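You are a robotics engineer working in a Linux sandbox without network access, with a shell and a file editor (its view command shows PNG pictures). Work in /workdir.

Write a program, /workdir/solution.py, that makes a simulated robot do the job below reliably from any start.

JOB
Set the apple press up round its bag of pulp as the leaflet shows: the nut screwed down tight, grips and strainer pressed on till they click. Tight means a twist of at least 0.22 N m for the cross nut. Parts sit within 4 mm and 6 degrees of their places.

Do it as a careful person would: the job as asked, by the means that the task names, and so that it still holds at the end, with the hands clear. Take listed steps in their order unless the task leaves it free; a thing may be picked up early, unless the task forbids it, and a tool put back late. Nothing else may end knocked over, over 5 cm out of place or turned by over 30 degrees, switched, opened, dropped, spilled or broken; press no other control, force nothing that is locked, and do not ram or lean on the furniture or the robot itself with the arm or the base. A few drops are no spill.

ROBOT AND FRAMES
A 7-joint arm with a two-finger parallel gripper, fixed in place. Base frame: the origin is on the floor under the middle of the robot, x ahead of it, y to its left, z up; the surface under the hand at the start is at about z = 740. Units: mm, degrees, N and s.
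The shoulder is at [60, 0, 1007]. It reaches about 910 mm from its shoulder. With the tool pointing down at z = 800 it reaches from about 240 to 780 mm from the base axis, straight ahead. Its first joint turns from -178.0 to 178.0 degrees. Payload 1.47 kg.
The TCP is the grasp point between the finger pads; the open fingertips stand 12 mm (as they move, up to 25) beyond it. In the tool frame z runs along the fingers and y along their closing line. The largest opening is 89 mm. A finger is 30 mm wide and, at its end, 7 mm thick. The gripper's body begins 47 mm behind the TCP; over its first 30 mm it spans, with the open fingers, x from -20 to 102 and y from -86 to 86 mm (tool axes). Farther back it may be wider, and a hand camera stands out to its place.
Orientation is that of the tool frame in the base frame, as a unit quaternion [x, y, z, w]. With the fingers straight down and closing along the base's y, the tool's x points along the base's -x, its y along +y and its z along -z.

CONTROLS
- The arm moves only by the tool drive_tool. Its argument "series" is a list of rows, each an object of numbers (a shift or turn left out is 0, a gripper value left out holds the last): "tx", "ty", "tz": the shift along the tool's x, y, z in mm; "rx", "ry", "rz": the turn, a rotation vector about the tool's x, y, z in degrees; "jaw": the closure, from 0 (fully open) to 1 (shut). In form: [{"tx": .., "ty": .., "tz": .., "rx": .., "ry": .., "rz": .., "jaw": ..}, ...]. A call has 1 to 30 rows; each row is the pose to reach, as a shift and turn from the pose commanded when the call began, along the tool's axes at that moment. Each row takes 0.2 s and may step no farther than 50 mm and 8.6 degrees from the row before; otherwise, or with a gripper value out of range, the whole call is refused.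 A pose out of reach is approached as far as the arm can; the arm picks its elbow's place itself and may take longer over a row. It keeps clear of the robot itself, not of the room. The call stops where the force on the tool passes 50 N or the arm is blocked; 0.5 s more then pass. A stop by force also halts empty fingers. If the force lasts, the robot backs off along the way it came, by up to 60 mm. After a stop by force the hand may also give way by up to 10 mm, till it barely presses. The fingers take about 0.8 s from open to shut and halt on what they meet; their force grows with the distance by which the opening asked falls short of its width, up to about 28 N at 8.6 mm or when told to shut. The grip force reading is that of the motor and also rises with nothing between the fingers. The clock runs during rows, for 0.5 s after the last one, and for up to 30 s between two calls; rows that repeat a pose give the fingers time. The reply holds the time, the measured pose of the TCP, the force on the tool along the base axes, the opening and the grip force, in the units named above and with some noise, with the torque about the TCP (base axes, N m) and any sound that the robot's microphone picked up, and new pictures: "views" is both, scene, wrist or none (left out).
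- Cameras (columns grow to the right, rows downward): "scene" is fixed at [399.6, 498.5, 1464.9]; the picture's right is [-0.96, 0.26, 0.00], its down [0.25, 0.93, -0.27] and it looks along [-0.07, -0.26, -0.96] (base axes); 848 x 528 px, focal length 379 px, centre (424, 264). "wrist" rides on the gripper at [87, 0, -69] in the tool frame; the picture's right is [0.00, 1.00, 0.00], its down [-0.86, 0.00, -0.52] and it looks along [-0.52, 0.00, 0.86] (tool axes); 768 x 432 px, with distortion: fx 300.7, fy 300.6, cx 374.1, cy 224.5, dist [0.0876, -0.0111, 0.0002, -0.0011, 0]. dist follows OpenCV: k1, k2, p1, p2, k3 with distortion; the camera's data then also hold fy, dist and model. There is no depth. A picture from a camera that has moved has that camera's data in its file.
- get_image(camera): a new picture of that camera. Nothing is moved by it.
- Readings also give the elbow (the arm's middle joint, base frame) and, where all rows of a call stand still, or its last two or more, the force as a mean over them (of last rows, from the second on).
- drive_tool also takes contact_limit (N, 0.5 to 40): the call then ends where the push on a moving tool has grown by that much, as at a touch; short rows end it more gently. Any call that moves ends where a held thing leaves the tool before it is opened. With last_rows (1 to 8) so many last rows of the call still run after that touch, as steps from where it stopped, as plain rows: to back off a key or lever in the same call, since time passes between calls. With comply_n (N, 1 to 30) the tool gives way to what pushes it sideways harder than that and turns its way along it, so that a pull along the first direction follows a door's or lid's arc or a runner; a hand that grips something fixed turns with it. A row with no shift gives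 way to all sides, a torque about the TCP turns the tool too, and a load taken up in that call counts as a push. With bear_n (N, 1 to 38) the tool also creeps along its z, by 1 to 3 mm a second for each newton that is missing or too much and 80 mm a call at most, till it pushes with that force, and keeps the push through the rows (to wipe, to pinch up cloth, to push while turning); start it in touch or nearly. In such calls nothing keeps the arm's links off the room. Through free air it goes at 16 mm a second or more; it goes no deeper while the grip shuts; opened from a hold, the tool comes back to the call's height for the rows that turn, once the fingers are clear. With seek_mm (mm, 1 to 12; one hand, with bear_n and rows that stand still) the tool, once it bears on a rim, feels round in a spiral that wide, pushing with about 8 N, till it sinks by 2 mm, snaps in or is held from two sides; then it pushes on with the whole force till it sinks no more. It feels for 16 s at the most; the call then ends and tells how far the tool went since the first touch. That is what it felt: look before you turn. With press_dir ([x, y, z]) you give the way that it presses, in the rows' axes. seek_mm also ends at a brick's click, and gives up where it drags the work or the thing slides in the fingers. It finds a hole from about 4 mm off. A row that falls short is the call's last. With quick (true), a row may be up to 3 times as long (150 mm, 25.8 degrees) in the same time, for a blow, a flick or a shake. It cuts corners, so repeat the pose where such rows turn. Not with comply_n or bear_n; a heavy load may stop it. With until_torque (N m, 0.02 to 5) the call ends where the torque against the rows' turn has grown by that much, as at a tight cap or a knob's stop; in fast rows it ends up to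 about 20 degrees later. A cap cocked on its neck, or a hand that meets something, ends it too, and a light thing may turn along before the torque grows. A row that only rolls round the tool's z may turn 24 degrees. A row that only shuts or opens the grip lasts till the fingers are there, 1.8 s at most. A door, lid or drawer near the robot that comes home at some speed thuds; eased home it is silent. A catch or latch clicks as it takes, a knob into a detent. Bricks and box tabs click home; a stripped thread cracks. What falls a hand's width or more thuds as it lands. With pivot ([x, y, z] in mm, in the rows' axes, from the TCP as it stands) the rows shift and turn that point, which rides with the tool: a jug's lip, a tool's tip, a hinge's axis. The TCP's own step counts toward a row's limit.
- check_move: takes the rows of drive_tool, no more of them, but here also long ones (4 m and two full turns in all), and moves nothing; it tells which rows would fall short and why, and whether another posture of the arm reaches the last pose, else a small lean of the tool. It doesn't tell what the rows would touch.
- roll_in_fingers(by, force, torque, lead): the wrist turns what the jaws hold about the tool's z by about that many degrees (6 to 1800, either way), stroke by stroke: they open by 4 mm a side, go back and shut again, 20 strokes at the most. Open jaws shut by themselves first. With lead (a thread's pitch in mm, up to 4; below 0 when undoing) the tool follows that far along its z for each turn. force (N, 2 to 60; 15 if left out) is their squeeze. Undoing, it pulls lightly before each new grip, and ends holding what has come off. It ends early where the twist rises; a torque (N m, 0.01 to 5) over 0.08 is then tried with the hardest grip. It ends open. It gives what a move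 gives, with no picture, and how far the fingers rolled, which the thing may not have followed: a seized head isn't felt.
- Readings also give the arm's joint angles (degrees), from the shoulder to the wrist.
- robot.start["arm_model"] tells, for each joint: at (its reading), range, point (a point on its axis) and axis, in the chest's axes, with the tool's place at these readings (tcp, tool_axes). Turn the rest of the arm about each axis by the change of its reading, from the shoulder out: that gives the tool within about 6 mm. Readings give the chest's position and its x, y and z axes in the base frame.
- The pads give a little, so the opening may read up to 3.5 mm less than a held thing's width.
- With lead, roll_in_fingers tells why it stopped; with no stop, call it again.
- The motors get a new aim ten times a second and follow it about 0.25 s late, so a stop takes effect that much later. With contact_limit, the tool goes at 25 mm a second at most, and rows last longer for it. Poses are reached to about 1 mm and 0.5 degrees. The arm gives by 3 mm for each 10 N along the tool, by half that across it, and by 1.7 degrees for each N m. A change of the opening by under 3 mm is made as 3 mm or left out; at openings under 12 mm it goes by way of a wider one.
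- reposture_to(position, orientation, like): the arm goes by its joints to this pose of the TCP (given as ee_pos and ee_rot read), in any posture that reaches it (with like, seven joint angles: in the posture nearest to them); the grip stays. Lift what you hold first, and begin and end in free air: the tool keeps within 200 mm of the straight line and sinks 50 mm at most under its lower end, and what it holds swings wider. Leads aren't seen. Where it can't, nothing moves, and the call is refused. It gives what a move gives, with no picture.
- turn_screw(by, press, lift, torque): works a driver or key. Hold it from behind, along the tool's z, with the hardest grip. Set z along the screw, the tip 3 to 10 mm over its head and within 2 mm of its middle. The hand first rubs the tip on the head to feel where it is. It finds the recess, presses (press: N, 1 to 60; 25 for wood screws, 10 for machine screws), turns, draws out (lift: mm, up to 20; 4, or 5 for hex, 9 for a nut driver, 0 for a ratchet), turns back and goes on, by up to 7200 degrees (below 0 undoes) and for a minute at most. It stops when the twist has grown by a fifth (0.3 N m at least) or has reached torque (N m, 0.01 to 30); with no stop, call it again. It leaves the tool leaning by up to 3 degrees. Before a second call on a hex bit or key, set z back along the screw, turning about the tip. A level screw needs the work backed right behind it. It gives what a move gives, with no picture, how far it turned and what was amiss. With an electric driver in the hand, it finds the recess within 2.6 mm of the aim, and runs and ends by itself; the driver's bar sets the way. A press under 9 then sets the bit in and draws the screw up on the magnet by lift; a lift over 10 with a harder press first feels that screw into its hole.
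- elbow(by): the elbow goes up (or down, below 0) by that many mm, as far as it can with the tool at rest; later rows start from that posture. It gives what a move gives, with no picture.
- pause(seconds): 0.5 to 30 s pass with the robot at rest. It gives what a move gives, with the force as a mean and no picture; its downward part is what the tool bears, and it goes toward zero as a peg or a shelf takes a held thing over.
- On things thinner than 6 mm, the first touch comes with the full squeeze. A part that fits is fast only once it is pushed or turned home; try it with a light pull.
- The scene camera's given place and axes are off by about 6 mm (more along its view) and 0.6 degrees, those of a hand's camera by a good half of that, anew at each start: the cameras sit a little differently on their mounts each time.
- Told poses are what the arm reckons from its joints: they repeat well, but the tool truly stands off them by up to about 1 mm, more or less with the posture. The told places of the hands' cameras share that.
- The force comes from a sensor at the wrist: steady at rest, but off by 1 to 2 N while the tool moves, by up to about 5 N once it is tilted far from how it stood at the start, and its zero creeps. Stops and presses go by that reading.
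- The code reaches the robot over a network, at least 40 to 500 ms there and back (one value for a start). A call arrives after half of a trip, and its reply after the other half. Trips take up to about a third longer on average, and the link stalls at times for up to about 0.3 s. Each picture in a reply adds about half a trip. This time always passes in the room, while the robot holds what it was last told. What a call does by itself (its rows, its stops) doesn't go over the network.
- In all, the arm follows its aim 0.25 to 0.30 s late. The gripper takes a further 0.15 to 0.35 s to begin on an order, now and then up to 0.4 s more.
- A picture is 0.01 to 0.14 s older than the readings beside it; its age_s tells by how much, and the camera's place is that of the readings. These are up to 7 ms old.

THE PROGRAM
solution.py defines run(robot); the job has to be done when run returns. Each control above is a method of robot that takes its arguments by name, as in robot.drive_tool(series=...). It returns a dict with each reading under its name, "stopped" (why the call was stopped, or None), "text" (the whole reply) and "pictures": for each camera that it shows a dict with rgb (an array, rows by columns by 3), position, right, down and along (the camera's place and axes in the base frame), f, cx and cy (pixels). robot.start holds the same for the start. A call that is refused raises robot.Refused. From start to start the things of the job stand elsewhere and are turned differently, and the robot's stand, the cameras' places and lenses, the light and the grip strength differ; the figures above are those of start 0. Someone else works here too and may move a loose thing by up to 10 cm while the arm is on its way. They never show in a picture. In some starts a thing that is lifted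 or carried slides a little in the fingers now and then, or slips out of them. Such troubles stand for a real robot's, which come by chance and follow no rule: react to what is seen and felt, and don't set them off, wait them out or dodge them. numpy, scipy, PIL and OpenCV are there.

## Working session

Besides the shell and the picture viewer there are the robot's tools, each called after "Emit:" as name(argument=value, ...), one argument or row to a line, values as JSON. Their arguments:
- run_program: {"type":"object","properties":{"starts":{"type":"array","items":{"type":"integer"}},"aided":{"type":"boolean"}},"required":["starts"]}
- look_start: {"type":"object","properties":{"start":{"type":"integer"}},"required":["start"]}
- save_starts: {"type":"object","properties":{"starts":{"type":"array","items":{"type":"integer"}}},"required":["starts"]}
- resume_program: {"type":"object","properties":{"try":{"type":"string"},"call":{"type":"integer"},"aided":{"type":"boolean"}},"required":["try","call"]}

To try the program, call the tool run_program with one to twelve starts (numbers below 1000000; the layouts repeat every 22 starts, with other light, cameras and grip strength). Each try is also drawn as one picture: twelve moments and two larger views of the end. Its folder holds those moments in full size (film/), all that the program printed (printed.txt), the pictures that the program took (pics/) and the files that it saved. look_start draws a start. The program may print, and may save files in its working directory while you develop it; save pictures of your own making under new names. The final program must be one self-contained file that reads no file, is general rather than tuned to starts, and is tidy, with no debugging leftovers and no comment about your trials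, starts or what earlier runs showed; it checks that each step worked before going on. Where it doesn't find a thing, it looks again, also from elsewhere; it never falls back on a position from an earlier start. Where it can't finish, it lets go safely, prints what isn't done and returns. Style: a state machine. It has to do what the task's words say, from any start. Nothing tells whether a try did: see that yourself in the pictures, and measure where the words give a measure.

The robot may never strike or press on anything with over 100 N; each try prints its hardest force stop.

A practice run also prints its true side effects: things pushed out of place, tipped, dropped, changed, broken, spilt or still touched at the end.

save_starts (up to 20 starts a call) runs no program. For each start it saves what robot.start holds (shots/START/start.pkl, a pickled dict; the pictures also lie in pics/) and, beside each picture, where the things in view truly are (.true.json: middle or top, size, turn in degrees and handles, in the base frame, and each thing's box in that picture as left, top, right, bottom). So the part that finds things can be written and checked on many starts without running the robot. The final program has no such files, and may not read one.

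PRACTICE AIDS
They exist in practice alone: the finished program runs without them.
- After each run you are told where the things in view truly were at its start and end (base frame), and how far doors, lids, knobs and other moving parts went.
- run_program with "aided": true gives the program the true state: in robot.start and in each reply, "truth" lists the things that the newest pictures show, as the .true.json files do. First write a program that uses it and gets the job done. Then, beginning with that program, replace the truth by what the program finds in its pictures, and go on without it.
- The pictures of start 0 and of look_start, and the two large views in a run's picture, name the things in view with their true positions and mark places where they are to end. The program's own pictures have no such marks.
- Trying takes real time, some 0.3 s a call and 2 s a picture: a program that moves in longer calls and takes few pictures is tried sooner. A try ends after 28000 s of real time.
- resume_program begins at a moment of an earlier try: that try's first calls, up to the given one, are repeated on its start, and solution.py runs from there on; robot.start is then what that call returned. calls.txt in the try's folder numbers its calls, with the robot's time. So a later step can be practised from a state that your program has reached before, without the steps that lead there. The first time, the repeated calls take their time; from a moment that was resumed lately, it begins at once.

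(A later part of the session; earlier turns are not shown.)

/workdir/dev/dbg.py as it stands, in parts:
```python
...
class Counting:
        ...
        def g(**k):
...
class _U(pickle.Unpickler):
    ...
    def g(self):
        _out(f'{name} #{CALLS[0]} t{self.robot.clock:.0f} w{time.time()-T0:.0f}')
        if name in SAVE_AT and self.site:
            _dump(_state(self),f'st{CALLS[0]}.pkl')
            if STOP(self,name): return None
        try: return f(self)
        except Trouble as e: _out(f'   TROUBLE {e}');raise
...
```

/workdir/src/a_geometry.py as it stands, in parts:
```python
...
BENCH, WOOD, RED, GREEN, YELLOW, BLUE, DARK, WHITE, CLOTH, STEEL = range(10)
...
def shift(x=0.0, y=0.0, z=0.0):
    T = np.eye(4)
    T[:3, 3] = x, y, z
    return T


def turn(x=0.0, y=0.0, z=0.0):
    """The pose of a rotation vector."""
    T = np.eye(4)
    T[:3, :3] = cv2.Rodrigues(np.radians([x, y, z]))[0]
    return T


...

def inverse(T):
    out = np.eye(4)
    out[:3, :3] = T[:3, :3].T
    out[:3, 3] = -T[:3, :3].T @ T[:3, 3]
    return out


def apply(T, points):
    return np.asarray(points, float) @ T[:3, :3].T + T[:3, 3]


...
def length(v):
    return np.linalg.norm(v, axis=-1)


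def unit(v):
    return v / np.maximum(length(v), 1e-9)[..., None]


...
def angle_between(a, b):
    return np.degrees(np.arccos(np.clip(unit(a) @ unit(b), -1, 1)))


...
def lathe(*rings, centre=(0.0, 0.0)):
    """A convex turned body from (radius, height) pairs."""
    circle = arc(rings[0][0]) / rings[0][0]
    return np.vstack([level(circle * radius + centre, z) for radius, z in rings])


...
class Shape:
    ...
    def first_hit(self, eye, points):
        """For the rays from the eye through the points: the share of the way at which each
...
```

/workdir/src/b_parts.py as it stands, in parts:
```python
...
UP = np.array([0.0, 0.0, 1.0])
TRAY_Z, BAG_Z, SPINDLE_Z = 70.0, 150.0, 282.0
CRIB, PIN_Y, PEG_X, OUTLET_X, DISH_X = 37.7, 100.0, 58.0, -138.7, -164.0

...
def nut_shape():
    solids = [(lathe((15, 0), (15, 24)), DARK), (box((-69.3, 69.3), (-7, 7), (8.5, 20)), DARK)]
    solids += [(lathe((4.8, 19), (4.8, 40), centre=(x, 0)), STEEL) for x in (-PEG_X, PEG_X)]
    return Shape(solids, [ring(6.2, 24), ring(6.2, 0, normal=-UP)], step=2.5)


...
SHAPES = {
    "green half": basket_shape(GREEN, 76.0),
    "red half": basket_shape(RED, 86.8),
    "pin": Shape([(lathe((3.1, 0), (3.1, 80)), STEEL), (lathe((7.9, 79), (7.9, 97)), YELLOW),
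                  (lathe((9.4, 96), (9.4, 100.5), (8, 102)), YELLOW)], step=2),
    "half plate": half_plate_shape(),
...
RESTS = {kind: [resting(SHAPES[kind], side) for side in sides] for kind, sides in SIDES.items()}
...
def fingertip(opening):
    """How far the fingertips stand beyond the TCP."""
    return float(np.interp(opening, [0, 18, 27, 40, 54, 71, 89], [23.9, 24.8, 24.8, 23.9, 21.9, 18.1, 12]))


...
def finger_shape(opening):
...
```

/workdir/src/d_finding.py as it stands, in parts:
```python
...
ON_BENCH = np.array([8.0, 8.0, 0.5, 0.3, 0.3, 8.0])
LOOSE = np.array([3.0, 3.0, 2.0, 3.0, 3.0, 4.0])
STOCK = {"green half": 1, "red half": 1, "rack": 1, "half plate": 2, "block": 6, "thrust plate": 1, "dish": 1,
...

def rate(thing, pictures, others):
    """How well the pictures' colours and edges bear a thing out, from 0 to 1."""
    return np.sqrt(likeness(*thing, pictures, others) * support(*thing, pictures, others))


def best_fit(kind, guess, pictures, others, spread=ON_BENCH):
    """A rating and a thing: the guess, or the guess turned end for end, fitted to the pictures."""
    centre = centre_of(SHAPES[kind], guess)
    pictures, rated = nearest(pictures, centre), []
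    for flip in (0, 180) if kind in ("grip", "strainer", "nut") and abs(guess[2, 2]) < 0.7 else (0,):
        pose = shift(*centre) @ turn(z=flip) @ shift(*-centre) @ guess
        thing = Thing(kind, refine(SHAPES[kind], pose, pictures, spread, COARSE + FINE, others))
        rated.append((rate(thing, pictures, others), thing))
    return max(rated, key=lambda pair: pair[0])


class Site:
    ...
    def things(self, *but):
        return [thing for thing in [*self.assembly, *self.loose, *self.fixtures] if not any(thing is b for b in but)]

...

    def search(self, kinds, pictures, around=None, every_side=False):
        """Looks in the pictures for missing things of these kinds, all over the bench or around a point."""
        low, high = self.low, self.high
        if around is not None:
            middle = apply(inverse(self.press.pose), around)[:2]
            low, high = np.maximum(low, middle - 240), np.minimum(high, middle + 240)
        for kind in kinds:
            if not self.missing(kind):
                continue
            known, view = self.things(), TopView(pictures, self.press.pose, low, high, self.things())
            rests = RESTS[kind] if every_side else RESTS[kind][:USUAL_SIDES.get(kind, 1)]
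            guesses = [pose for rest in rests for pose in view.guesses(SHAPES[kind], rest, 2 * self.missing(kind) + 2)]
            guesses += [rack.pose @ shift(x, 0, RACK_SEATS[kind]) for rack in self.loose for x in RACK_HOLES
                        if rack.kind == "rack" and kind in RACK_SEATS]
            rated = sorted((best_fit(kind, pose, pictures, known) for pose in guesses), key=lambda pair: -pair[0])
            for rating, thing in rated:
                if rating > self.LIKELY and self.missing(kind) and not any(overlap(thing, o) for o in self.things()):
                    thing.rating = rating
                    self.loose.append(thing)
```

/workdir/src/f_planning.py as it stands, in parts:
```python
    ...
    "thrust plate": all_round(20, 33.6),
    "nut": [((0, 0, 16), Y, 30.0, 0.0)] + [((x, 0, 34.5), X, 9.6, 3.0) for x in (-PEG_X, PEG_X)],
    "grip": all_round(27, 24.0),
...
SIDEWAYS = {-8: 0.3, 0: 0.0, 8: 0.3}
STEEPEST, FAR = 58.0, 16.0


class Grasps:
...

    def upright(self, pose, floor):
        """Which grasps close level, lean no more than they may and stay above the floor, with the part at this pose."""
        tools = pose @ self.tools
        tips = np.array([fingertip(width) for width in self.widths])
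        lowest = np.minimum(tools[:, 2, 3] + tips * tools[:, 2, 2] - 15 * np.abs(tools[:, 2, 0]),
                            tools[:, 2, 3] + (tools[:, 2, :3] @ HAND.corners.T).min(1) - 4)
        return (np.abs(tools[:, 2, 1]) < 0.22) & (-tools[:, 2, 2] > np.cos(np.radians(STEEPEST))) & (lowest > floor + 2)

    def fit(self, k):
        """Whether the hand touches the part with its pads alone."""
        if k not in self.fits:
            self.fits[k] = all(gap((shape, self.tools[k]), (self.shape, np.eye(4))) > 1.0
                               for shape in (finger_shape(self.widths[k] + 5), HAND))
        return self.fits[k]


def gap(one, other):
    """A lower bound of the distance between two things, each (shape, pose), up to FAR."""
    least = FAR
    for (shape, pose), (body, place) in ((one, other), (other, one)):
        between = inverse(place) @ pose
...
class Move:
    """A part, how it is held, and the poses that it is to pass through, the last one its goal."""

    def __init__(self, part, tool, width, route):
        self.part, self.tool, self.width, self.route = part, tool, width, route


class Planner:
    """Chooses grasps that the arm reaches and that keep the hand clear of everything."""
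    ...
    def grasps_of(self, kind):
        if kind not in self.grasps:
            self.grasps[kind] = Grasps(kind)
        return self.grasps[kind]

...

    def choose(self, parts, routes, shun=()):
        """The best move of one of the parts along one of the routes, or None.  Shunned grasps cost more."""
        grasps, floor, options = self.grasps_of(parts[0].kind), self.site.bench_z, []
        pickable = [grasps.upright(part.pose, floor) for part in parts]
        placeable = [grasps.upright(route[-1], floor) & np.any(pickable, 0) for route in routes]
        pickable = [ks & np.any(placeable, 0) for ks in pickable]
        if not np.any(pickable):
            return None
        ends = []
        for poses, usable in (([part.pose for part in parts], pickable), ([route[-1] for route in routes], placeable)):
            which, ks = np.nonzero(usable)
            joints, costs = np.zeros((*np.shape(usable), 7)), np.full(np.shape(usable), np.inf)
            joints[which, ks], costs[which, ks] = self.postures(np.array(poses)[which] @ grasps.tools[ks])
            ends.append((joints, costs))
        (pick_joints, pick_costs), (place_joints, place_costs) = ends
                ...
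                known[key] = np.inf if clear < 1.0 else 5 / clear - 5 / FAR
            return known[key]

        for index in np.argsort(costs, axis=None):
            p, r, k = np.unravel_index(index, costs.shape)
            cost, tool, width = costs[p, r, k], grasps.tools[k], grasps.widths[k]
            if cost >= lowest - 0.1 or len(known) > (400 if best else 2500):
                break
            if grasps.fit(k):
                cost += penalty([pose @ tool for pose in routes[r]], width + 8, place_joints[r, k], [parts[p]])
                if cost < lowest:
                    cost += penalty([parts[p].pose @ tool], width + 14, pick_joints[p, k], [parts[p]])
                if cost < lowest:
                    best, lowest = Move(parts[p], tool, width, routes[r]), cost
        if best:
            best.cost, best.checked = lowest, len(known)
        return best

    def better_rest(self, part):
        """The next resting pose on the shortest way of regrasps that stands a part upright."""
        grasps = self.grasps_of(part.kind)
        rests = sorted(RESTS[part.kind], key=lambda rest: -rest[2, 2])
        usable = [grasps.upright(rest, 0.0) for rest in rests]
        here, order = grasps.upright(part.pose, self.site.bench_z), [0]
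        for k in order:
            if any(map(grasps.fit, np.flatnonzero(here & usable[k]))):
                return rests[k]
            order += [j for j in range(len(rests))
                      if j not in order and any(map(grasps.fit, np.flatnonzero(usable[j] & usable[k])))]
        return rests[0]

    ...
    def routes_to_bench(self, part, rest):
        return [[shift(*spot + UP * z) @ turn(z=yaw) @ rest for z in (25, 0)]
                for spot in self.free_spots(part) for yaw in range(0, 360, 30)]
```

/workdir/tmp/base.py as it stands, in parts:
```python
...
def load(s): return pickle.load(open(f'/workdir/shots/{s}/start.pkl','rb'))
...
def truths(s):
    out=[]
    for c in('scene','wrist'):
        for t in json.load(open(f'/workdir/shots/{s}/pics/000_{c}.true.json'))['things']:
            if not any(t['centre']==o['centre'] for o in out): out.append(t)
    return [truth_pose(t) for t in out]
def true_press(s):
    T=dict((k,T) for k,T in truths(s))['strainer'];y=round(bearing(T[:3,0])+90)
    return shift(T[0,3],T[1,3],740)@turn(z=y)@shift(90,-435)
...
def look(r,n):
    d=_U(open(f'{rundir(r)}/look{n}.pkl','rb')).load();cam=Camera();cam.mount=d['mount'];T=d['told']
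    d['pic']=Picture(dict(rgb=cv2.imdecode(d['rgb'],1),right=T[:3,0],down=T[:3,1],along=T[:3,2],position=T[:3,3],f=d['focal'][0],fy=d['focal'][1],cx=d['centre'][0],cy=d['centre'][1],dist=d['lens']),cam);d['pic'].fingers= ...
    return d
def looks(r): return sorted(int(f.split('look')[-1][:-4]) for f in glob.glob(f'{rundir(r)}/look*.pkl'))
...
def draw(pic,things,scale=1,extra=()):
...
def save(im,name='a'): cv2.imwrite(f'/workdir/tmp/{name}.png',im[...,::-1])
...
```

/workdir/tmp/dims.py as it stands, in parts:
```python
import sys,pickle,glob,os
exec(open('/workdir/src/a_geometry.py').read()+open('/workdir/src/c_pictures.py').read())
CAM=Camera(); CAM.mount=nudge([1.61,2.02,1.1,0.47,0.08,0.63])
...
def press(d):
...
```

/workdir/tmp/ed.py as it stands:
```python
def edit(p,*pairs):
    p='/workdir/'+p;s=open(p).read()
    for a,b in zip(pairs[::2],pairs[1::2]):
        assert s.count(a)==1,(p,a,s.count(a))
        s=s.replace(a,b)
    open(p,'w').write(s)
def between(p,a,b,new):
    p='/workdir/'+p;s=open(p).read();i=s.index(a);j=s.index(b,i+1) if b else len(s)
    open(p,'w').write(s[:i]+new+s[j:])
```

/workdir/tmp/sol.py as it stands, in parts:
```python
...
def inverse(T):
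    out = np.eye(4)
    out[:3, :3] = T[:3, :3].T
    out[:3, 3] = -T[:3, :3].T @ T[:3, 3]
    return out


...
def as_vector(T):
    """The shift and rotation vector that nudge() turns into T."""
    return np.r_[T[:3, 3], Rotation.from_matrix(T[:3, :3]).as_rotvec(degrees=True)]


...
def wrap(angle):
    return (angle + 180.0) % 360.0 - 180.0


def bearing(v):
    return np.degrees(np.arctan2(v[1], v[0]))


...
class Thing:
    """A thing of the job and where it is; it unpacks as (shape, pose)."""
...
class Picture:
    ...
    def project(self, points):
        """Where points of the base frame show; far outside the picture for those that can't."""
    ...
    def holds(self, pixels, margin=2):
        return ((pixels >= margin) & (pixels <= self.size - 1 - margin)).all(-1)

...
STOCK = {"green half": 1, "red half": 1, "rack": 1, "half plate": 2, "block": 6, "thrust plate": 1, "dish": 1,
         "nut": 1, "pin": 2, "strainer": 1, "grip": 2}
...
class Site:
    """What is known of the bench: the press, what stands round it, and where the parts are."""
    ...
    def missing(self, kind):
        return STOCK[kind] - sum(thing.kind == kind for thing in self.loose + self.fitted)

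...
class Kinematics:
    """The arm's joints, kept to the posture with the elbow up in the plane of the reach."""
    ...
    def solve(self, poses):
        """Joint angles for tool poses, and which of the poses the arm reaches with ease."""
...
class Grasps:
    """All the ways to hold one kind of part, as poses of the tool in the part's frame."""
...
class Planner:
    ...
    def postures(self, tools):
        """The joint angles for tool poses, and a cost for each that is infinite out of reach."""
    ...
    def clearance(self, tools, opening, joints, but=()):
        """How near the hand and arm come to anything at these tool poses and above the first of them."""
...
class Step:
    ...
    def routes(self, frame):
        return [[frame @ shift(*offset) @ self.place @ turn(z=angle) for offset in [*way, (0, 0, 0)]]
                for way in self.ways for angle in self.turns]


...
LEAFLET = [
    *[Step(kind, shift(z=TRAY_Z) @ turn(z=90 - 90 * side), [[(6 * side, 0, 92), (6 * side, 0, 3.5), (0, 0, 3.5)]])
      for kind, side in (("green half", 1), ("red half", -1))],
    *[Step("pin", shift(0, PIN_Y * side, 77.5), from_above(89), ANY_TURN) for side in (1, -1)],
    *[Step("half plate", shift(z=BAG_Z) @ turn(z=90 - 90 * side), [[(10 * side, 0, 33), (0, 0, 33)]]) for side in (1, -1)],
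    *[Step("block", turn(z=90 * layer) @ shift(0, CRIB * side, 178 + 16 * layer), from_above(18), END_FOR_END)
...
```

View /workdir/tmp/a.png

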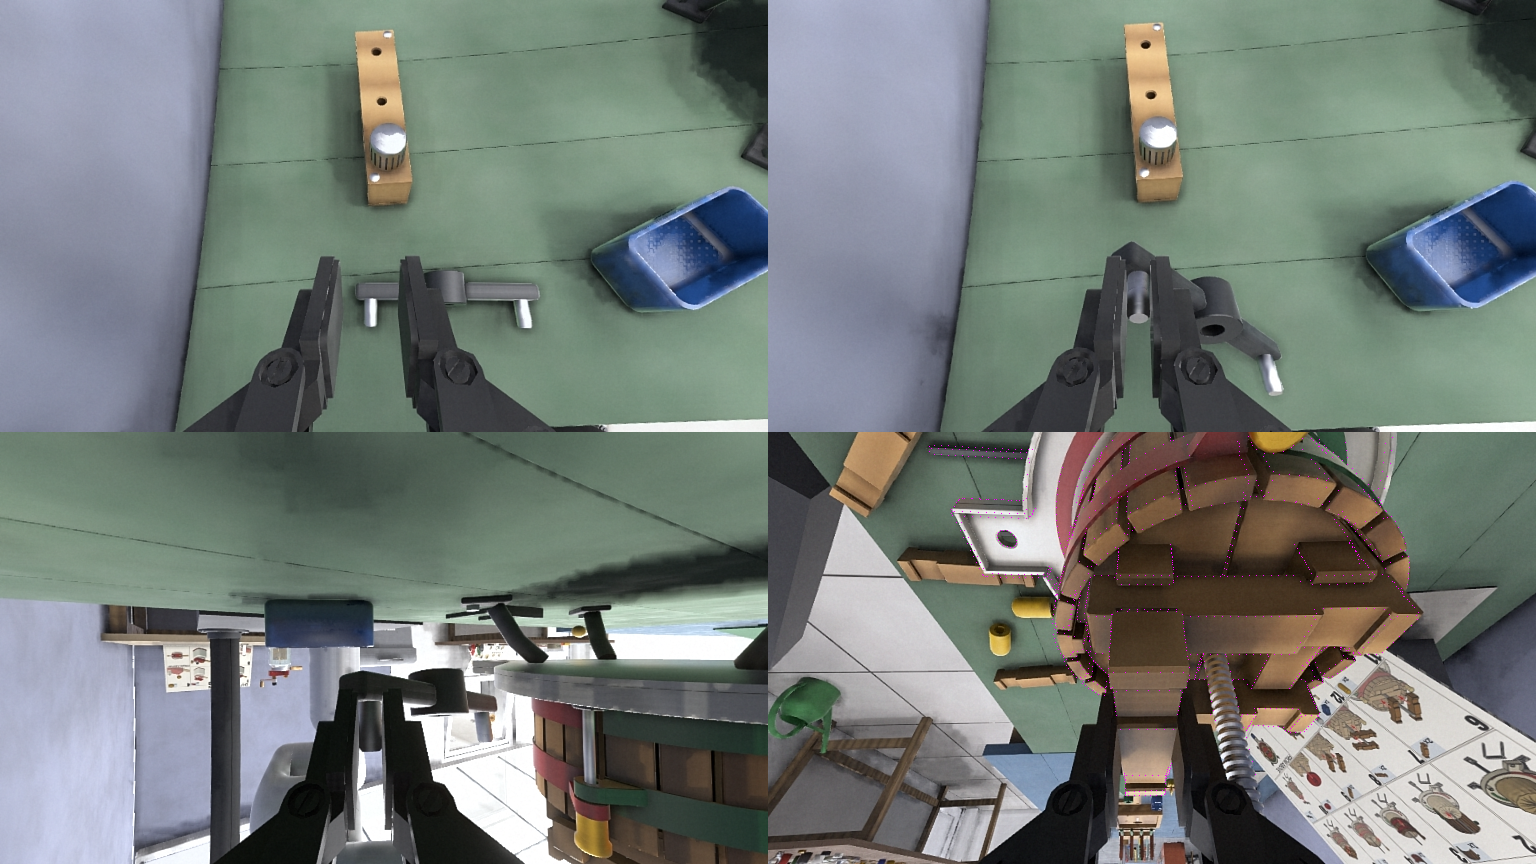

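```bash
cd /workdir/tmp; cat > v.py <<'E'
from base import *
r='011_start10';n=looks(r)[-1]
d=look(r,n);p=d['pic'];site=d['site']
P=site.press.pose
for t in site.fitted: print(t.kind,as_vector(inverse(P)@t.pose))
print('held',as_vector(inverse(d['drift']@P)@d['tool']@d['hold']))
print('tool',as_vector(inverse(d['drift']@P)@d['tool']))
im=draw(p,[*[(s,d['drift']@T) for s,T in site.assembly],(d['held'].shape,d['tool']@d['hold'])],3)
save(im[150:1100,800:2100])
E
python3 v.py; tail -c 1500 ../runs/011_start10/printed.txt; ls ../runs/011_start10 ../runs/011_start10/film | grep -v pkl
```

```text
green half [-0.15  0.12 70.38 -0.07  0.74  0.45]
red half [ -1.15  -0.91  69.8   -0.72   0.18 179.49]
pin [ -0.12 100.16  76.15   0.34  -0.35  60.07]
pin [   0.34 -100.2    78.69   -0.06   -0.01   44.8 ]
half plate [ -1.51  -1.05 151.06   0.28   0.46  -0.15]
half plate [ -0.39  -0.62 151.    -0.73  -0.26 179.72]
block [ -0.76  37.24 178.75   0.73  -0.38  -0.11]
block [  -0.54  -38.19  179.05   -0.13    0.42 -179.94]
held [-37.55  -0.13 212.53   0.04  -0.12  90.42]
tool [-37.13  17.16 247.01 115.75 116.7  -20.65]
block: it doesn't go into its place
../runs/011_start10:
calls.txt
film
film.png
log.txt
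pics
printed.txt
solution.py

../runs/011_start10/film:
00_0s.png
01_22s.png
02_49s.png
03_87s.png
04_113s.png
05_144s.png
06_184s.png
07_232s.png
08_288s.png
09_340s.png
10_424s.png
11_510s.png
```

View /workdir/tmp/a.png

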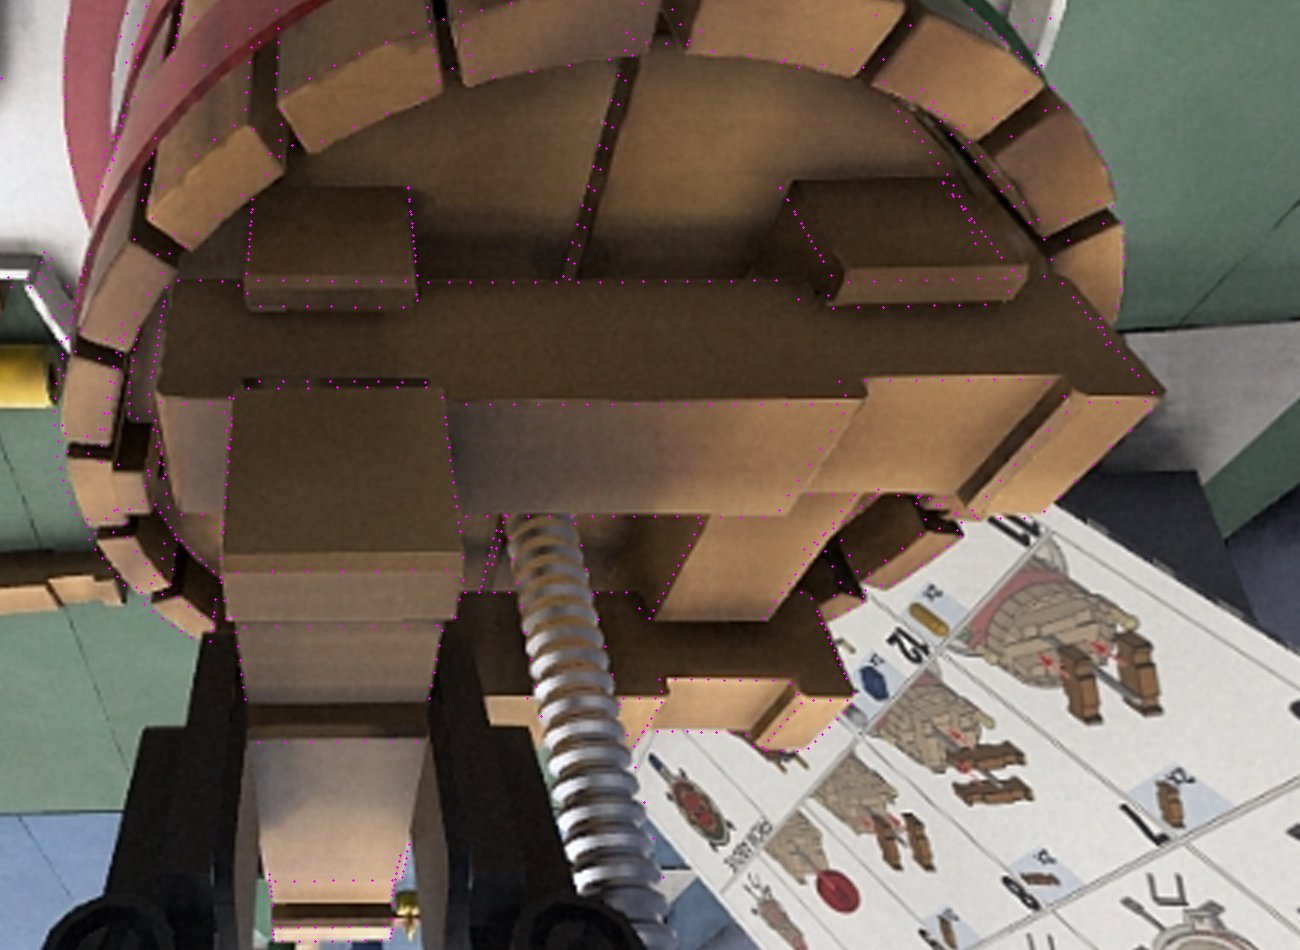

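```bash
cd /workdir; cat runs/*/log.txt | grep -E '^      [a-zA-Z]' | grep -v 'look ' | cut -c1-60 | sed 's/[0-9.]\+/N/g' | sort | uniq -c | sort -rn | head; grep -il 'sound\|heard' runs/*/*.txt | head; sed -n 1,12p runs/011_start4/calls.txt; cat tmp/tp.py; ls runs/011_start4/st*.pkl | tr '\n' ' '
```

```text
    260       drive_toolNjoints allow a turn about the tool's z of: 
     29       drive_toolNout of reach, approached as far as the arm 
     16       drive_toolNmean force: [N, N, -N]
      8       drive_toolNstopped in row N: the force on the tool cha
      4       drive_toolNmean force: [-N, -N, -N]
      4       REFUSED reposture_to it found no way there; nothing mo
      3       drive_toolNmean force: [N, N, N]
      2       drive_toolNstopped in row N: the force on the tool ch
      2       drive_toolNmean force: [N, -N, -N]
      1       drive_toolNmean force: [-N, N, N]
1 4.0 s reposture_to
2 5.4 s drive_tool
3 5.8 s get_image
4 8.7 s reposture_to
5 10.8 s drive_tool
6 11.3 s get_image
7 14.2 s reposture_to
8 16.3 s drive_tool
9 16.7 s get_image
10 18.8 s reposture_to
11 20.1 s drive_tool
12 20.6 s get_image
from base import *
for s in map(int,sys.argv[1:]):
    site=pickle.load(open(f'site{s}.pkl','rb'));K=Kinematics(load(s));pl=Planner(site,K);print('==',s)
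    for t in site.loose+[site.press]: t.shape=SHAPES[t.kind]
    for st in LEAFLET:
        t0=time.time();frame=site.press.pose if st.kind!='grip' else site.fitted[-1 if site.fitted[-1].kind=='nut' else -2].pose
        for hop in range(3):
            parts=[p for p in site.loose if p.kind==st.kind]
            m=pl.choose(parts,st.routes(frame));via=''
            if m is None or m.cost>3.0:
                p=m.part if m else parts[0];m2=pl.choose([p],pl.routes_to_bench(p,pl.better_rest(p)))
                if m2 and (hop==0 or m is None): via='VIA(%s)'%(round(m.cost,1) if m else None);m=m2
            if m is None: print(st.kind,'NONE');break
            a,b=m.part.pose@m.tool,m.route[-1]@m.tool;qa,qb=K.solve([a,b])[0]
            f=lambda T:np.copysign(np.degrees(np.arccos(min(1,-T[2,2]))),T[2,0])
            print(f'{st.kind:12s}{via} c{m.cost:.1f} n{m.checked} t{time.time()-t0:.1f} lean {f(a):.0f},{f(b):.0f} r{length((a[:3,3]-K.shoulder)[:2]):.0f} tip',apply(m.tool,[0,0,fingertip(m.width)]).round(),'j467',qa[[3,5,6]].round(),qb[[3,5,6]].round())
            m.part.pose=m.route[-1]
            if not via:
                if st.kind=='nut': m.part.pose=m.part.pose@shift(z=-24)
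                site.loose.remove(m.part);site.fitted.append(m.part);break
runs/011_start4/st103.pkl runs/011_start4/st112.pkl runs/011_start4/st123.pkl runs/011_start4/st133.pkl runs/011_start4/st146.pkl runs/011_start4/st156.pkl runs/011_start4/st190.pkl runs/011_start4/st200.pkl runs/011_start4/st212.pkl runs/011_start4/st222.pkl runs/011_start4/st233.pkl runs/011_start4/st243.pkl runs/011_start4/st255.pkl runs/011_start4/st266.pkl runs/011_start4/st278.pkl runs/011_start4/st287.pkl runs/011_start4/st299.pkl runs/011_start4/st30.pkl runs/011_start4/st308.pkl runs/011_start4/st320.pkl runs/011_start4/st330.pkl runs/011_start4/st342.pkl runs/011_start4/st352.pkl runs/011_start4/st40.pkl runs/011_start4/st56.pkl runs/011_start4/st67.pkl runs/011_start4/st84.pkl runs/011_start4/st93.pkl 
```

```bash
cd /workdir/tmp; cat > p1.py <<'E'
from ed import *
edit('src/a_geometry.py','''def inverse(T):''','''def about(point, motion):
    """The motion, made about this point."""
    return shift(*point) @ motion @ shift(*-np.asarray(point))


def inverse(T):''')
edit('src/d_finding.py',"pose = shift(*centre) @ turn(z=flip) @ shift(*-centre) @ guess","pose = about(centre, turn(z=flip)) @ guess",
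'''    def search(self, kinds''','''    def review(self, pictures, around):
        """Forgets the loose things near a point that the pictures should show and don't.  True if there are any."""
        gone = []
        for thing in self.loose:
            others = self.things(thing)
            clear = [picture for picture in pictures if length(thing.centre - around) < 220 and in_view(thing, picture, others)]
            if clear and best_fit(thing.kind, thing.pose, clear, others, NEARLY)[0] < 0.8 * self.LIKELY:
                gone.append(thing)
        self.loose = [thing for thing in self.loose if thing not in gone]
        return bool(gone)

    def search(self, kinds''',
'''def rate(thing,''','''def in_view(thing, picture, others):
    """Whether a picture has most of a thing in it, unhidden."""
    corners = apply(thing.pose, 0.8 * thing.shape.corners + 0.2 * thing.shape.middle)
    seen, eye = picture.holds(picture.project(corners), 10), picture.pose[:3, 3]
    for shape, pose in [*picture.fingers, *others]:
        seen &= shape.first_hit(apply(inverse(pose), eye), apply(inverse(pose), corners))[0] >= 1
    return seen.mean() > 0.6


def rate(thing,''',
'''LOOSE = np''','''NEARLY = np.array([2.0, 2.0, 0.5, 0.3, 0.3, 2.0])
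LOOSE = np''','''                    thing.rating = rating
''','')
edit('src/f_planning.py','''    "nut": [((0, 0, 16), Y, 30.0, 0.0)] + [((x, 0, 34.5), X, 9.6, 3.0) for x in (-PEG_X, PEG_X)],''',
'''    "nut": [((0, 0, 16), Y, 30.0, 0.0), ((0, 0, 12), UP, 24.0, 0.0)]
    + [((x, 0, z), X, 9.6, 0.0) for x in (-PEG_X, PEG_X) for z in (32, 35)],''',
'''    def upright(self, pose, floor):''','''    def suit(self, purpose):
        """Which grasps suit a purpose: the nut is tipped by a peg, shifted by its hub and fitted along its axis."""
        if self.shape is not SHAPES["nut"]:
            return np.ones(len(self.tools), bool)
        along_axis = (self.tools[:, 2, 2] < -0.999) & (length(self.tools[:, :2, 3]) < 1)
        return {TIP: self.widths < 12, SHIFT: self.widths > 12, FIT: along_axis}[purpose]

    def upright(self, pose, floor):''',
'''STEEPEST, FAR = 58.0, 16.0''','''STEEPEST, FAR = 58.0, 16.0
FIT, SHIFT, TIP = "fit it", "shift it on the bench", "tip it upright"''',
'''    """A part, how it is held, and the poses that it is to pass through, the last one its goal."""

    def __init__(self, part, tool, width, route):
        self.part, self.tool, self.width, self.route = part, tool, width, route''',
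'''    """A part, how and what for it is held, and the poses that it is to pass through, the last one its goal."""

    def __init__(self, part, tool, width, purpose, route):
        self.part, self.tool, self.width, self.purpose, self.route = part, tool, width, purpose, route''',
'''    def choose(self, parts, routes, shun=()):
        """The best move of one of the parts along one of the routes, or None.  Shunned grasps cost more."""
        grasps, floor, options = self.grasps_of(parts[0].kind), self.site.bench_z, []
        pickable = [grasps.upright(part.pose, floor) for part in parts]''',
'''    def choose(self, parts, purpose, routes, shun=()):
        """The best move of one of the parts along one of the routes, or None.  Shunned grasps cost more."""
        grasps, floor = self.grasps_of(parts[0].kind), self.site.bench_z
        pickable = [grasps.upright(part.pose, floor) & grasps.suit(purpose) for part in parts]''',
'''        if not np.any(pickable):''','''        if not routes or not np.any(pickable):''',
'''            if grasps.fit(k):
                cost +=''','''            if grasps.fit(k) and grasps.comes_down(k, parts[p].pose):
                cost +=''',
'''Move(parts[p], tool, width, routes[r]), cost
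        if best:
            best.cost, best.checked = lowest, len(known)
        return best
''','''Move(parts[p], tool, width, purpose, routes[r]), cost
                    best.cost = cost
        return best

    def next_move(self, parts, routes, shun):
        """The move that fits one of the parts, else one on the bench that prepares it, else None."""
        move = self.choose(parts, FIT, routes, shun)
        for part in parts:
            as_it_lies = max(RESTS[part.kind], key=lambda rest: rest[2, :3] @ part.pose[2, :3])
            if move is None and part.kind == "nut" and abs(part.pose[2, 2]) < 0.7:
                move = self.tipping(part, shun) or self.choose([part], SHIFT, [
                    route for route in self.routes_to_bench(part, as_it_lies) if self.tipping(part, (), route[-1])], shun)
            for rest in (self.better_rest(part), as_it_lies) if move is None else ():
                move = move or self.choose([part], SHIFT, self.routes_to_bench(part, rest), shun)
        return move

    def tipping(self, nut, shun, pose=None):
        """The move that rolls the nut from its side over the rim of its hub, where it lies or at another pose."""
        here, pose = nut.pose, nut.pose if pose is None else pose
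        axis, angle = unit(np.cross(pose[:3, 2], UP)), angle_between(pose[:3, 2], UP)
        rim = pose[:3, 3] - HUB_RADIUS * np.cross(axis, pose[:3, 2])
        nut.pose = pose
        move = self.choose([nut], TIP, [[shift(z=0.6 * share) @ about(rim, turn(*axis * angle * share)) @ pose
                                         for share in np.linspace(0, 1, 7)[1:]]], shun)
        nut.pose = here
        return move
''',
'''        return self.fits[k]
''','''        return self.fits[k]

    def comes_down(self, k, pose):
        """Whether the open fingers get past the part, at this pose, from above."""
        fingers, grasp = finger_shape(self.widths[k] + 14), pose @ self.tools[k]
        return all(gap((fingers, shift(z=rise) @ grasp), (self.shape, pose)) > 1.0 for rise in (6, 14, 28))
''',
'''        usable = [grasps.upright(rest, 0.0) for rest in rests]''','''        usable = [grasps.upright(rest, 0.0) & grasps.suit(SHIFT) for rest in rests]''')
edit('src/b_parts.py',"CRIB, PIN_Y, PEG_X, OUTLET_X, DISH_X = 37.7, 100.0, 58.0, -138.7, -164.0","CRIB, PIN_Y, PEG_X, HUB_RADIUS, OUTLET_X, DISH_X = 37.7, 100.0, 58.0, 15.0, -138.7, -164.0",
"(lathe((15, 0), (15, 24)), DARK)","(lathe((HUB_RADIUS, 0), (HUB_RADIUS, 24)), DARK)")
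E
python3 p1.py; cat > tp.py <<'E'
from base import *
for s in map(int,sys.argv[2:]):
    site=pickle.load(open(f'site{s}.pkl','rb'));K=Kinematics(load(s));pl=Planner(site,K);print('==',s)
    for t in site.loose+[site.press]: t.shape=SHAPES[t.kind]
    for i,st in enumerate(LEAFLET):
        t0=time.time();frame=site.press.pose if st.kind!='grip' else site.fitted[-1 if site.fitted[-1].kind=='nut' else -2].pose
        if i<int(sys.argv[1]):
            p=[p for p in site.loose if p.kind==st.kind][0];p.pose=frame@st.place;site.loose.remove(p);site.fitted.append(p);continue
        for hop in range(4):
            parts=[p for p in site.loose if p.kind==st.kind]
            m=pl.next_move(parts,st.routes(frame),[])
            if m is None: print(st.kind,'NONE');break
            a,b=m.part.pose@m.tool,m.route[-1]@m.tool;qa,qb=K.solve([a,b])[0]
            f=lambda T:np.copysign(np.degrees(np.arccos(min(1,-T[2,2]))),T[2,0])
            print(f'{st.kind:12s}{m.purpose[:5]} c{m.cost:.1f} t{time.time()-t0:.1f} lean {f(a):.0f},{f(b):.0f} r{length((a[:3,3]-K.shoulder)[:2]):.0f} tip',apply(m.tool,[0,0,fingertip(m.width)]).round(),'j467',qa[[3,5,6]].round(),qb[[3,5,6]].round())
            m.part.pose=m.route[-1]
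            if m.purpose==FIT:
                if st.kind=='nut': m.part.pose=m.part.pose@shift(z=-24)
                site.loose.remove(m.part);site.fitted.append(m.part);break
E
python3 tp.py 13 3 7 8 19 35
```

```text
== 3
nut         fit i c0.4 t0.4 lean 0,-0 r544 tip [-0.  0.  4.] j467 [111.  39. -31.] [86. 80. -6.]
grip        fit i c3.5 t1.0 lean -41,50 r585 tip [-2.  1. 18.] j467 [112.  38. -70.] [ 71.  93. 109.]
grip        fit i c4.0 t0.7 lean 51,-40 r706 tip [-3.  1. 19.] j467 [ 92.  21. 114.] [92. 94. 61.]
dish        fit i c2.3 t1.5 lean -0,-0 r395 tip [28.  0. 22.] j467 [145.  29. -27.] [ 152.   28. -165.]
strainer    fit i c2.8 t5.9 lean -0,-0 r688 tip [-0. -0. 27.] j467 [60. 66.  5.] [ 139.   42. -122.]
== 7
nut NONE
grip        fit i c3.5 t0.8 lean 51,-40 r606 tip [-3.  1. 19.] j467 [114.  33. 127.] [118.  68. -73.]
grip        fit i c3.9 t0.7 lean 51,-40 r483 tip [-3.  1. 19.] j467 [140.  32. 150.] [92. 94. 57.]
dish        fit i c2.7 t1.9 lean 10,10 r420 tip [26.  0. 22.] j467 [131.  43. 155.] [161.  12.  11.]
strainer    fit i c2.8 t6.8 lean 0,-0 r656 tip [-0. -0. 27.] j467 [75. 60.  0.] [ 140.   42. -129.]
== 8
nut         tip i c3.5 t0.4 lean 50,-40 r328 tip [58. -4. 27.] j467 [147.  59. 157.] [133.  64.  27.]
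nut         fit i c1.5 t0.7 lean -0,0 r288 tip [-0.  0.  4.] j467 [166.  23. -23.] [112.  77.   2.]
grip        fit i c3.3 t1.0 lean 51,-40 r467 tip [-3.  1. 19.] j467 [111.  70. 136.] [ 81. 102. -56.]
grip        shift c0.9 t2.9 lean 13,13 r740 tip [ 6. -2. 36.] j467 [61. 47. 15.] [118.  39. -68.]
grip        fit i c3.2 t3.7 lean -40,50 r507 tip [-2.  1. 18.] j467 [ 87.  81. -21.] [149.  65.  97.]
dish        fit i c3.0 t2.6 lean 10,10 r474 tip [38.  0. 24.] j467 [ 118.   49. -159.] [165.  39. 163.]
strainer    fit i c3.1 t6.2 lean 0,0 r472 tip [-0. -0. 27.] j467 [127.  41.  -1.] [159.  43. 115.]
== 19
nut         shift c0.7 t3.3 lean -0,0 r416 tip [ 0. 12. 12.] j467 [140.  28. -13.] [123.  34.  12.]
nut         tip i c3.2 t3.7 lean 50,-40 r430 tip [58. -4. 27.] j467 [ 128.   60. -149.] [113.  68. -34.]
nut         fit i c0.4 t4.0 lean -0,0 r499 tip [0. 0. 4.] j467 [122.  35.  15.] [100.  78.   0.]
grip        fit i c3.2 t0.8 lean -41,50 r383 tip [-2.  1. 18.] j467 [131.  59.  17.] [143.  56. -95.]
grip        fit i c3.4 t0.7 lean -40,50 r640 tip [-2.  1. 18.] j467 [ 47.  88. -42.] [  82.   95. -115.]
dish        shift c0.4 t6.0 lean -0,-0 r543 tip [-28.   0.  22.] j467 [111.  41. -56.] [124.  36.  -5.]
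dish        shift c0.3 t11.3 lean -0,-0 r491 tip [-28.   0.  22.] j467 [124.  36.  -5.] [127.  35.  -3.]
dish        shift c0.3 t16.6 lean -0,-0 r476 tip [-28.   0.  22.] j467 [127.  35.  -3.] [127.  35.  -3.]
dish        shift c0.3 t22.1 lean -0,-0 r476 tip [-28.   0.  22.] j467 [127.  35.  -3.] [127.  35.  -3.]
strainer    fit i c2.8 t6.8 lean 0,-0 r593 tip [-0. -0. 27.] j467 [96. 51.  3.] [ 150.   41. -134.]
== 35
nut         shift c0.3 t3.0 lean -0,0 r492 tip [ 0. 12. 12.] j467 [124.  34.  18.] [100.  44.   0.]
nut         tip i c3.1 t3.4 lean 50,-40 r528 tip [58. -4. 27.] j467 [  98.   72. -141.] [102.  65. -45.]
nut         fit i c0.3 t3.7 lean -0,0 r586 tip [0. 0. 4.] j467 [100.  44.   3.] [87. 80.  4.]
grip        fit i c3.2 t0.9 lean -41,50 r353 tip [-2.  1. 18.] j467 [126.  67.   9.] [137.  48. -92.]
grip        shift c0.7 t3.0 lean 7,-7 r681 tip [ 7. -4. 27.] j467 [ 77.  47. -70.] [111.  39.   1.]
grip        shift c0.5 t6.1 lean -7,-7 r548 tip [ 7. -4. 27.] j467 [111.  39.   1.] [117.  36.  -1.]
grip        fit i c3.3 t6.7 lean -40,50 r532 tip [-2.  1. 18.] j467 [ 53. 103.  -3.] [  70.   94. -110.]
dish        fit i c2.3 t1.8 lean 10,10 r470 tip [-26.   0.  22.] j467 [121.  46. 144.] [162.  12.  11.]
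strainer    fit i c2.8 t6.7 lean 0,-0 r655 tip [-0. -0. 27.] j467 [76. 59.  0.] [ 140.   42. -130.]
```

```bash
cd /workdir/tmp; cat > t2.py <<'E'
from base import *
s=19
site=pickle.load(open(f'site{s}.pkl','rb'));K=Kinematics(load(s));pl=Planner(site,K)
for t in site.loose+[site.press]: t.shape=SHAPES[t.kind]
print(K.range,K.shoulder)
for i,st in enumerate(LEAFLET[:14]):
    p=[p for p in site.loose if p.kind==st.kind][0];p.pose=site.press.pose@st.place;site.loose.remove(p);site.fitted.append(p)
st=LEAFLET[16];g=pl.grasps_of('dish');dish=[p for p in site.loose if p.kind=='dish'][0]
print(as_vector(site.press.pose), as_vector(inverse(site.press.pose)@shift(*K.shoulder)))
for route in st.routes(site.press.pose):
    ks=np.flatnonzero(g.upright(route[-1],740));j,c=pl.postures(route[-1]@g.tools[ks])
    ok=[(k,jj,cc) for k,jj,cc in zip(ks,j,c) if np.isfinite(cc) and g.fit(k)]
    res=[(pl.clearance([T@g.tools[k] for T in route],g.widths[k]+8,jj,[dish]),cc,k,jj) for k,jj,cc in ok if (route[-1]@g.tools[k]@[0,0,24,1]-site.press.pose[:,3])@site.press.pose[:,0]<-170][::3]
    res.sort(key=lambda r:-r[0]);print(len(ks),len(ok),len(res))
    for cl,cc,k,jj in res[:3]: print('  ',round(cl,1),round(cc,1),g.widths[k],apply(g.tools[k],[0,0,24]).round(),g.tools[k][:3,2],jj.round())
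s=7
site=pickle.load(open(f'site{s}.pkl','rb'));K=Kinematics(load(s));pl=Planner(site,K)
for t in site.loose+[site.press]: t.shape=SHAPES[t.kind]
nut=[p for p in site.loose if p.kind=='nut'][0];print(nut.pose,length(nut.centre-K.shoulder))
for i,st in enumerate(LEAFLET[:13]):
    p=[p for p in site.loose if p.kind==st.kind][0];p.pose=site.press.pose@st.place;site.loose.remove(p);site.fitted.append(p)
lies=max(RESTS['nut'],key=lambda rest: rest[2, :3] @ nut.pose[2, :3]);print(lies)
rs=pl.routes_to_bench(nut,lies);print(len(rs),[bool(pl.tipping(nut,(),r[-1])) for r in rs],pl.choose([nut],SHIFT,rs))
E
python3 t2.py
```

```text
[[-175.  175.]
 [-116.  118.]
 [-175.  175.]
 [  -3.  181.]
 [-175.  175.]
 [ -95.  178.]
 [-175.  175.]] [  60.1     0.12 1007.  ]
[ 412.02 -345.25  741.92   -0.     -0.    -44.86] [-493.06   -3.45  265.09    0.      0.     44.86]
1544 105 14
   -4.7 0.8 56.0 [-28.   0.  27.] [-0.  0. -1.] [-44. -10.   0. 161.   0.  28.   1.]
   -7.7 0.4 56.0 [-40.   0.  23.] [-0.34  0.   -0.94] [-44.   2.   0. 146.   0.  51.   0.]
   -9.6 0.4 56.0 [-37.   0.  29.] [-0.17  0.   -0.98] [-44.  -6.   0. 155.   0.  41.   0.]
1544 103 20
   0.9 0.8 56.0 [20.  0. 23.] [ 0.  0. -1.] [-44.  -9.   0. 161.   0.  27.   1.]
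   -4.7 0.8 56.0 [28.  0. 19.] [ 0.  0. -1.] [-44.  -9.   0. 161.   0.  27.   1.]
   -7.7 0.4 56.0 [40.  0. 23.] [ 0.34  0.   -0.94] [-44.   2.   0. 146.   0.  51.   0.]
1544 105 14
   -4.7 0.8 56.0 [-28.   0.  27.] [-0.  0. -1.] [-44. -10.   0. 161.   0.  28.   1.]
   -7.7 0.4 56.0 [-40.   0.  23.] [-0.34  0.   -0.94] [-44.   2.   0. 146.   0.  51.   0.]
   -9.6 0.4 56.0 [-37.   0.  29.] [-0.17  0.   -0.98] [-44.  -6.   0. 155.   0.  41.   0.]
1544 103 20
   0.9 0.8 56.0 [20.  0. 23.] [ 0.  0. -1.] [-44.  -9.   0. 161.   0.  27.   1.]
   -4.7 0.8 56.0 [28.  0. 19.] [ 0.  0. -1.] [-44.  -9.   0. 161.   0.  27.   1.]
   -7.7 0.4 56.0 [40.  0. 23.] [ 0.34  0.   -0.94] [-44.   2.   0. 146.   0.  51.   0.]
1544 105 14
   -4.7 0.8 56.0 [-28.   0.  27.] [-0.  0. -1.] [-44. -10.   0. 161.   0.  28.   1.]
   -7.7 0.4 56.0 [-40.   0.  23.] [-0.34  0.   -0.94] [-44.   2.   0. 146.   0.  51.   0.]
   -9.6 0.4 56.0 [-37.   0.  29.] [-0.17  0.   -0.98] [-44.  -6.   0. 155.   0.  41.   0.]
1544 103 20
   0.9 0.8 56.0 [20.  0. 23.] [ 0.  0. -1.] [-44.  -9.   0. 161.   0.  27.   1.]
   -4.7 0.8 56.0 [28.  0. 19.] [ 0.  0. -1.] [-44.  -9.   0. 161.   0.  27.   1.]
   -7.7 0.4 56.0 [40.  0. 23.] [ 0.34  0.   -0.94] [-44.   2.   0. 146.   0.  51.   0.]
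[[  0.95   0.     0.3  213.79]
 [ -0.3   -0.     0.95 791.27]
 [  0.    -1.     0.   756.43]
 [  0.     0.     0.     1.  ]] 863.1224304525798
[[  1.     0.     0.     0.  ]
 [  0.     0.     1.   -20.  ]
 [  0.    -1.     0.    14.89]
 [  0.     0.     0.     1.  ]]
36 [True, True, True, True, True, True, False, True, True, True, True, True, True, True, True, False, False, True, True, True, True, False, False, True, True, True, True, False, True, True, True, True, True, False, True, True] None
```

```bash
cd /workdir/tmp; ls ../shots | tr '\n' ' '; cat >> base.py <<'E'
def true_site(s):
    ref=pickle.load(open('/workdir/tmp/site19.pkl','rb'));P=true_press(s);K=Kinematics(load(s))
    site=Site.__new__(Site);site.press=Thing('press',P);site.fitted=[];site.low,site.high=ref.low,ref.high
    site.fixtures=[(sh,P) for sh,_ in ref.fixtures];site.bounds=[(sh,P) for sh,_ in ref.bounds[:-1]]+[(ref.bounds[-1][0],shift(*K.shoulder))]
    site.loose=[Thing(k,T) for k,T in truths(s)]+[Thing('rack',P@shift(-35,435))]
    return site,K
E
cat > t3.py <<'E'
from base import *
for s in range(22):
    try: site,K=true_site(s)
    except Exception as e: print(s,'ERR',e);continue
    n=[t for t in site.loose if t.kind=='nut']
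    print(s,{k:site.missing(k) for k in STOCK if site.missing(k)},[(round(length((t.centre-K.shoulder)[:2])),round(wrap(bearing(t.pose[:3,0])-bearing(t.centre-K.shoulder))),round(t.pose[2,2],1)) for t in n], as_vector(inverse(site.press.pose)@shift(*K.shoulder))[:2].round(), round(bearing(site.press.pose[:3,0])))
ref=pickle.load(open('site19.pkl','rb'));print([(t.kind,as_vector(inverse(ref.press.pose)@t.pose)) for t in ref.loose if t.kind=='rack'])
g=Grasps('dish');ks=[k for k in range(len(g.tools)) if g.widths[k]==3 and g.tools[k][2,2]<-0.999]
for k in ks[:18]: print(apply(g.tools[k],[0,0,24]).round(),g.tools[k][:3,1].round(),gap((finger_shape(8),g.tools[k]),(g.shape,np.eye(4))))
E
python3 t3.py
```

```text
0 1 10 11 12 13 14 15 16 17 18 19 2 20 21 22 23 24 25 26 27 28 29 3 30 31 32 33 34 35 36 37 38 39 4 5 6 7 8 9 0 {'grip': 2} [(686, -22, np.float64(0.0))] [-543.    9.] 45
1 {'grip': 2} [(437, -124, np.float64(0.0))] [-542.    9.] 45
2 {'grip': 2} [(468, -17, np.float64(0.0))] [-475.   52.] 0
3 {'grip': 2} [(548, -149, np.float64(1.0))] [-543.  -91.] 45
4 {'grip': 2} [(370, -147, np.float64(0.0))] [-425.  102.] 0
5 {'grip': 2} [(607, 101, np.float64(0.0))] [-475.    2.] 0
6 {'grip': 2} [(409, -138, np.float64(0.0))] [-475.  -48.] 0
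7 {'grip': 2} [(829, 84, np.float64(0.0))] [-543.  -40.] 45
8 {'grip': 2} [(276, -165, np.float64(0.0))] [-425.  102.] 0
9 {'grip': 2} [(732, 64, np.float64(0.0))] [-425.    2.] 0
10 {'grip': 2} [(665, 47, np.float64(0.0))] [-543.  -91.] 45
11 {'grip': 2} [(392, 64, np.float64(0.0))] [-425.    2.] 0
12 {'grip': 2} [(656, 107, np.float64(0.0))] [-593.   10.] 45
13 {'grip': 2} [(491, -18, np.float64(0.0))] [-543.  -40.] 45
14 {'nut': 1, 'grip': 1} [] [-475.    2.] 0
15 {'grip': 2} [(395, 47, np.float64(0.0))] [-525.  102.] 0
16 {'grip': 2} [(526, -2, np.float64(0.0))] [-425.  -48.] 0
17 {'grip': 2} [(610, 114, np.float64(0.0))] [-425.    2.] 0
18 {'grip': 2} [(316, -135, np.float64(0.0))] [-425.   52.] 0
19 {'grip': 2} [(419, 14, np.float64(0.0))] [-492.   -5.] -45
20 {'grip': 2} [(584, -157, np.float64(0.0))] [-475.  -98.] 0
21 {'grip': 2} [(521, -166, np.float64(0.0))] [-475.  -48.] 0
[('rack', array([-34.63, 433.82,  -0.89,   0.12,   0.05,  -0.13]))]
[-48.   8.  31.] [1. 0. 0.] -2.8333335
[-48.  -0.  31.] [1. 0. 0.] -2.1179352
[-48.  -8.  31.] [1. 0. 0.] -0.8190918
[-48.   8.  27.] [1. 0. 0.] -2.8333335
[-48.  -0.  27.] [1. 0. 0.] -2.1179352
[-48.  -8.  27.] [1. 0. 0.] -0.8190918
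[-48.   8.  23.] [1. 0. 0.] -2.8333335
[-48.  -0.  23.] [1. 0. 0.] -2.1179352
[-48.  -8.  23.] [1. 0. 0.] -0.8190918
[-48.  -8.  31.] [-1.  0.  0.] -0.8190918
[-48.   0.  31.] [-1.  0.  0.] -2.1179352
[-48.   8.  31.] [-1.  0.  0.] -2.8333335
[-48.  -8.  27.] [-1.  0.  0.] -0.8190918
[-48.   0.  27.] [-1.  0.  0.] -2.1179352
[-48.   8.  27.] [-1.  0.  0.] -2.8333335
[-48.  -8.  23.] [-1.  0.  0.] -0.8190918
[-48.   0.  23.] [-1.  0.  0.] -2.1179352
[-48.   8.  23.] [-1.  0.  0.] -2.8333335
```

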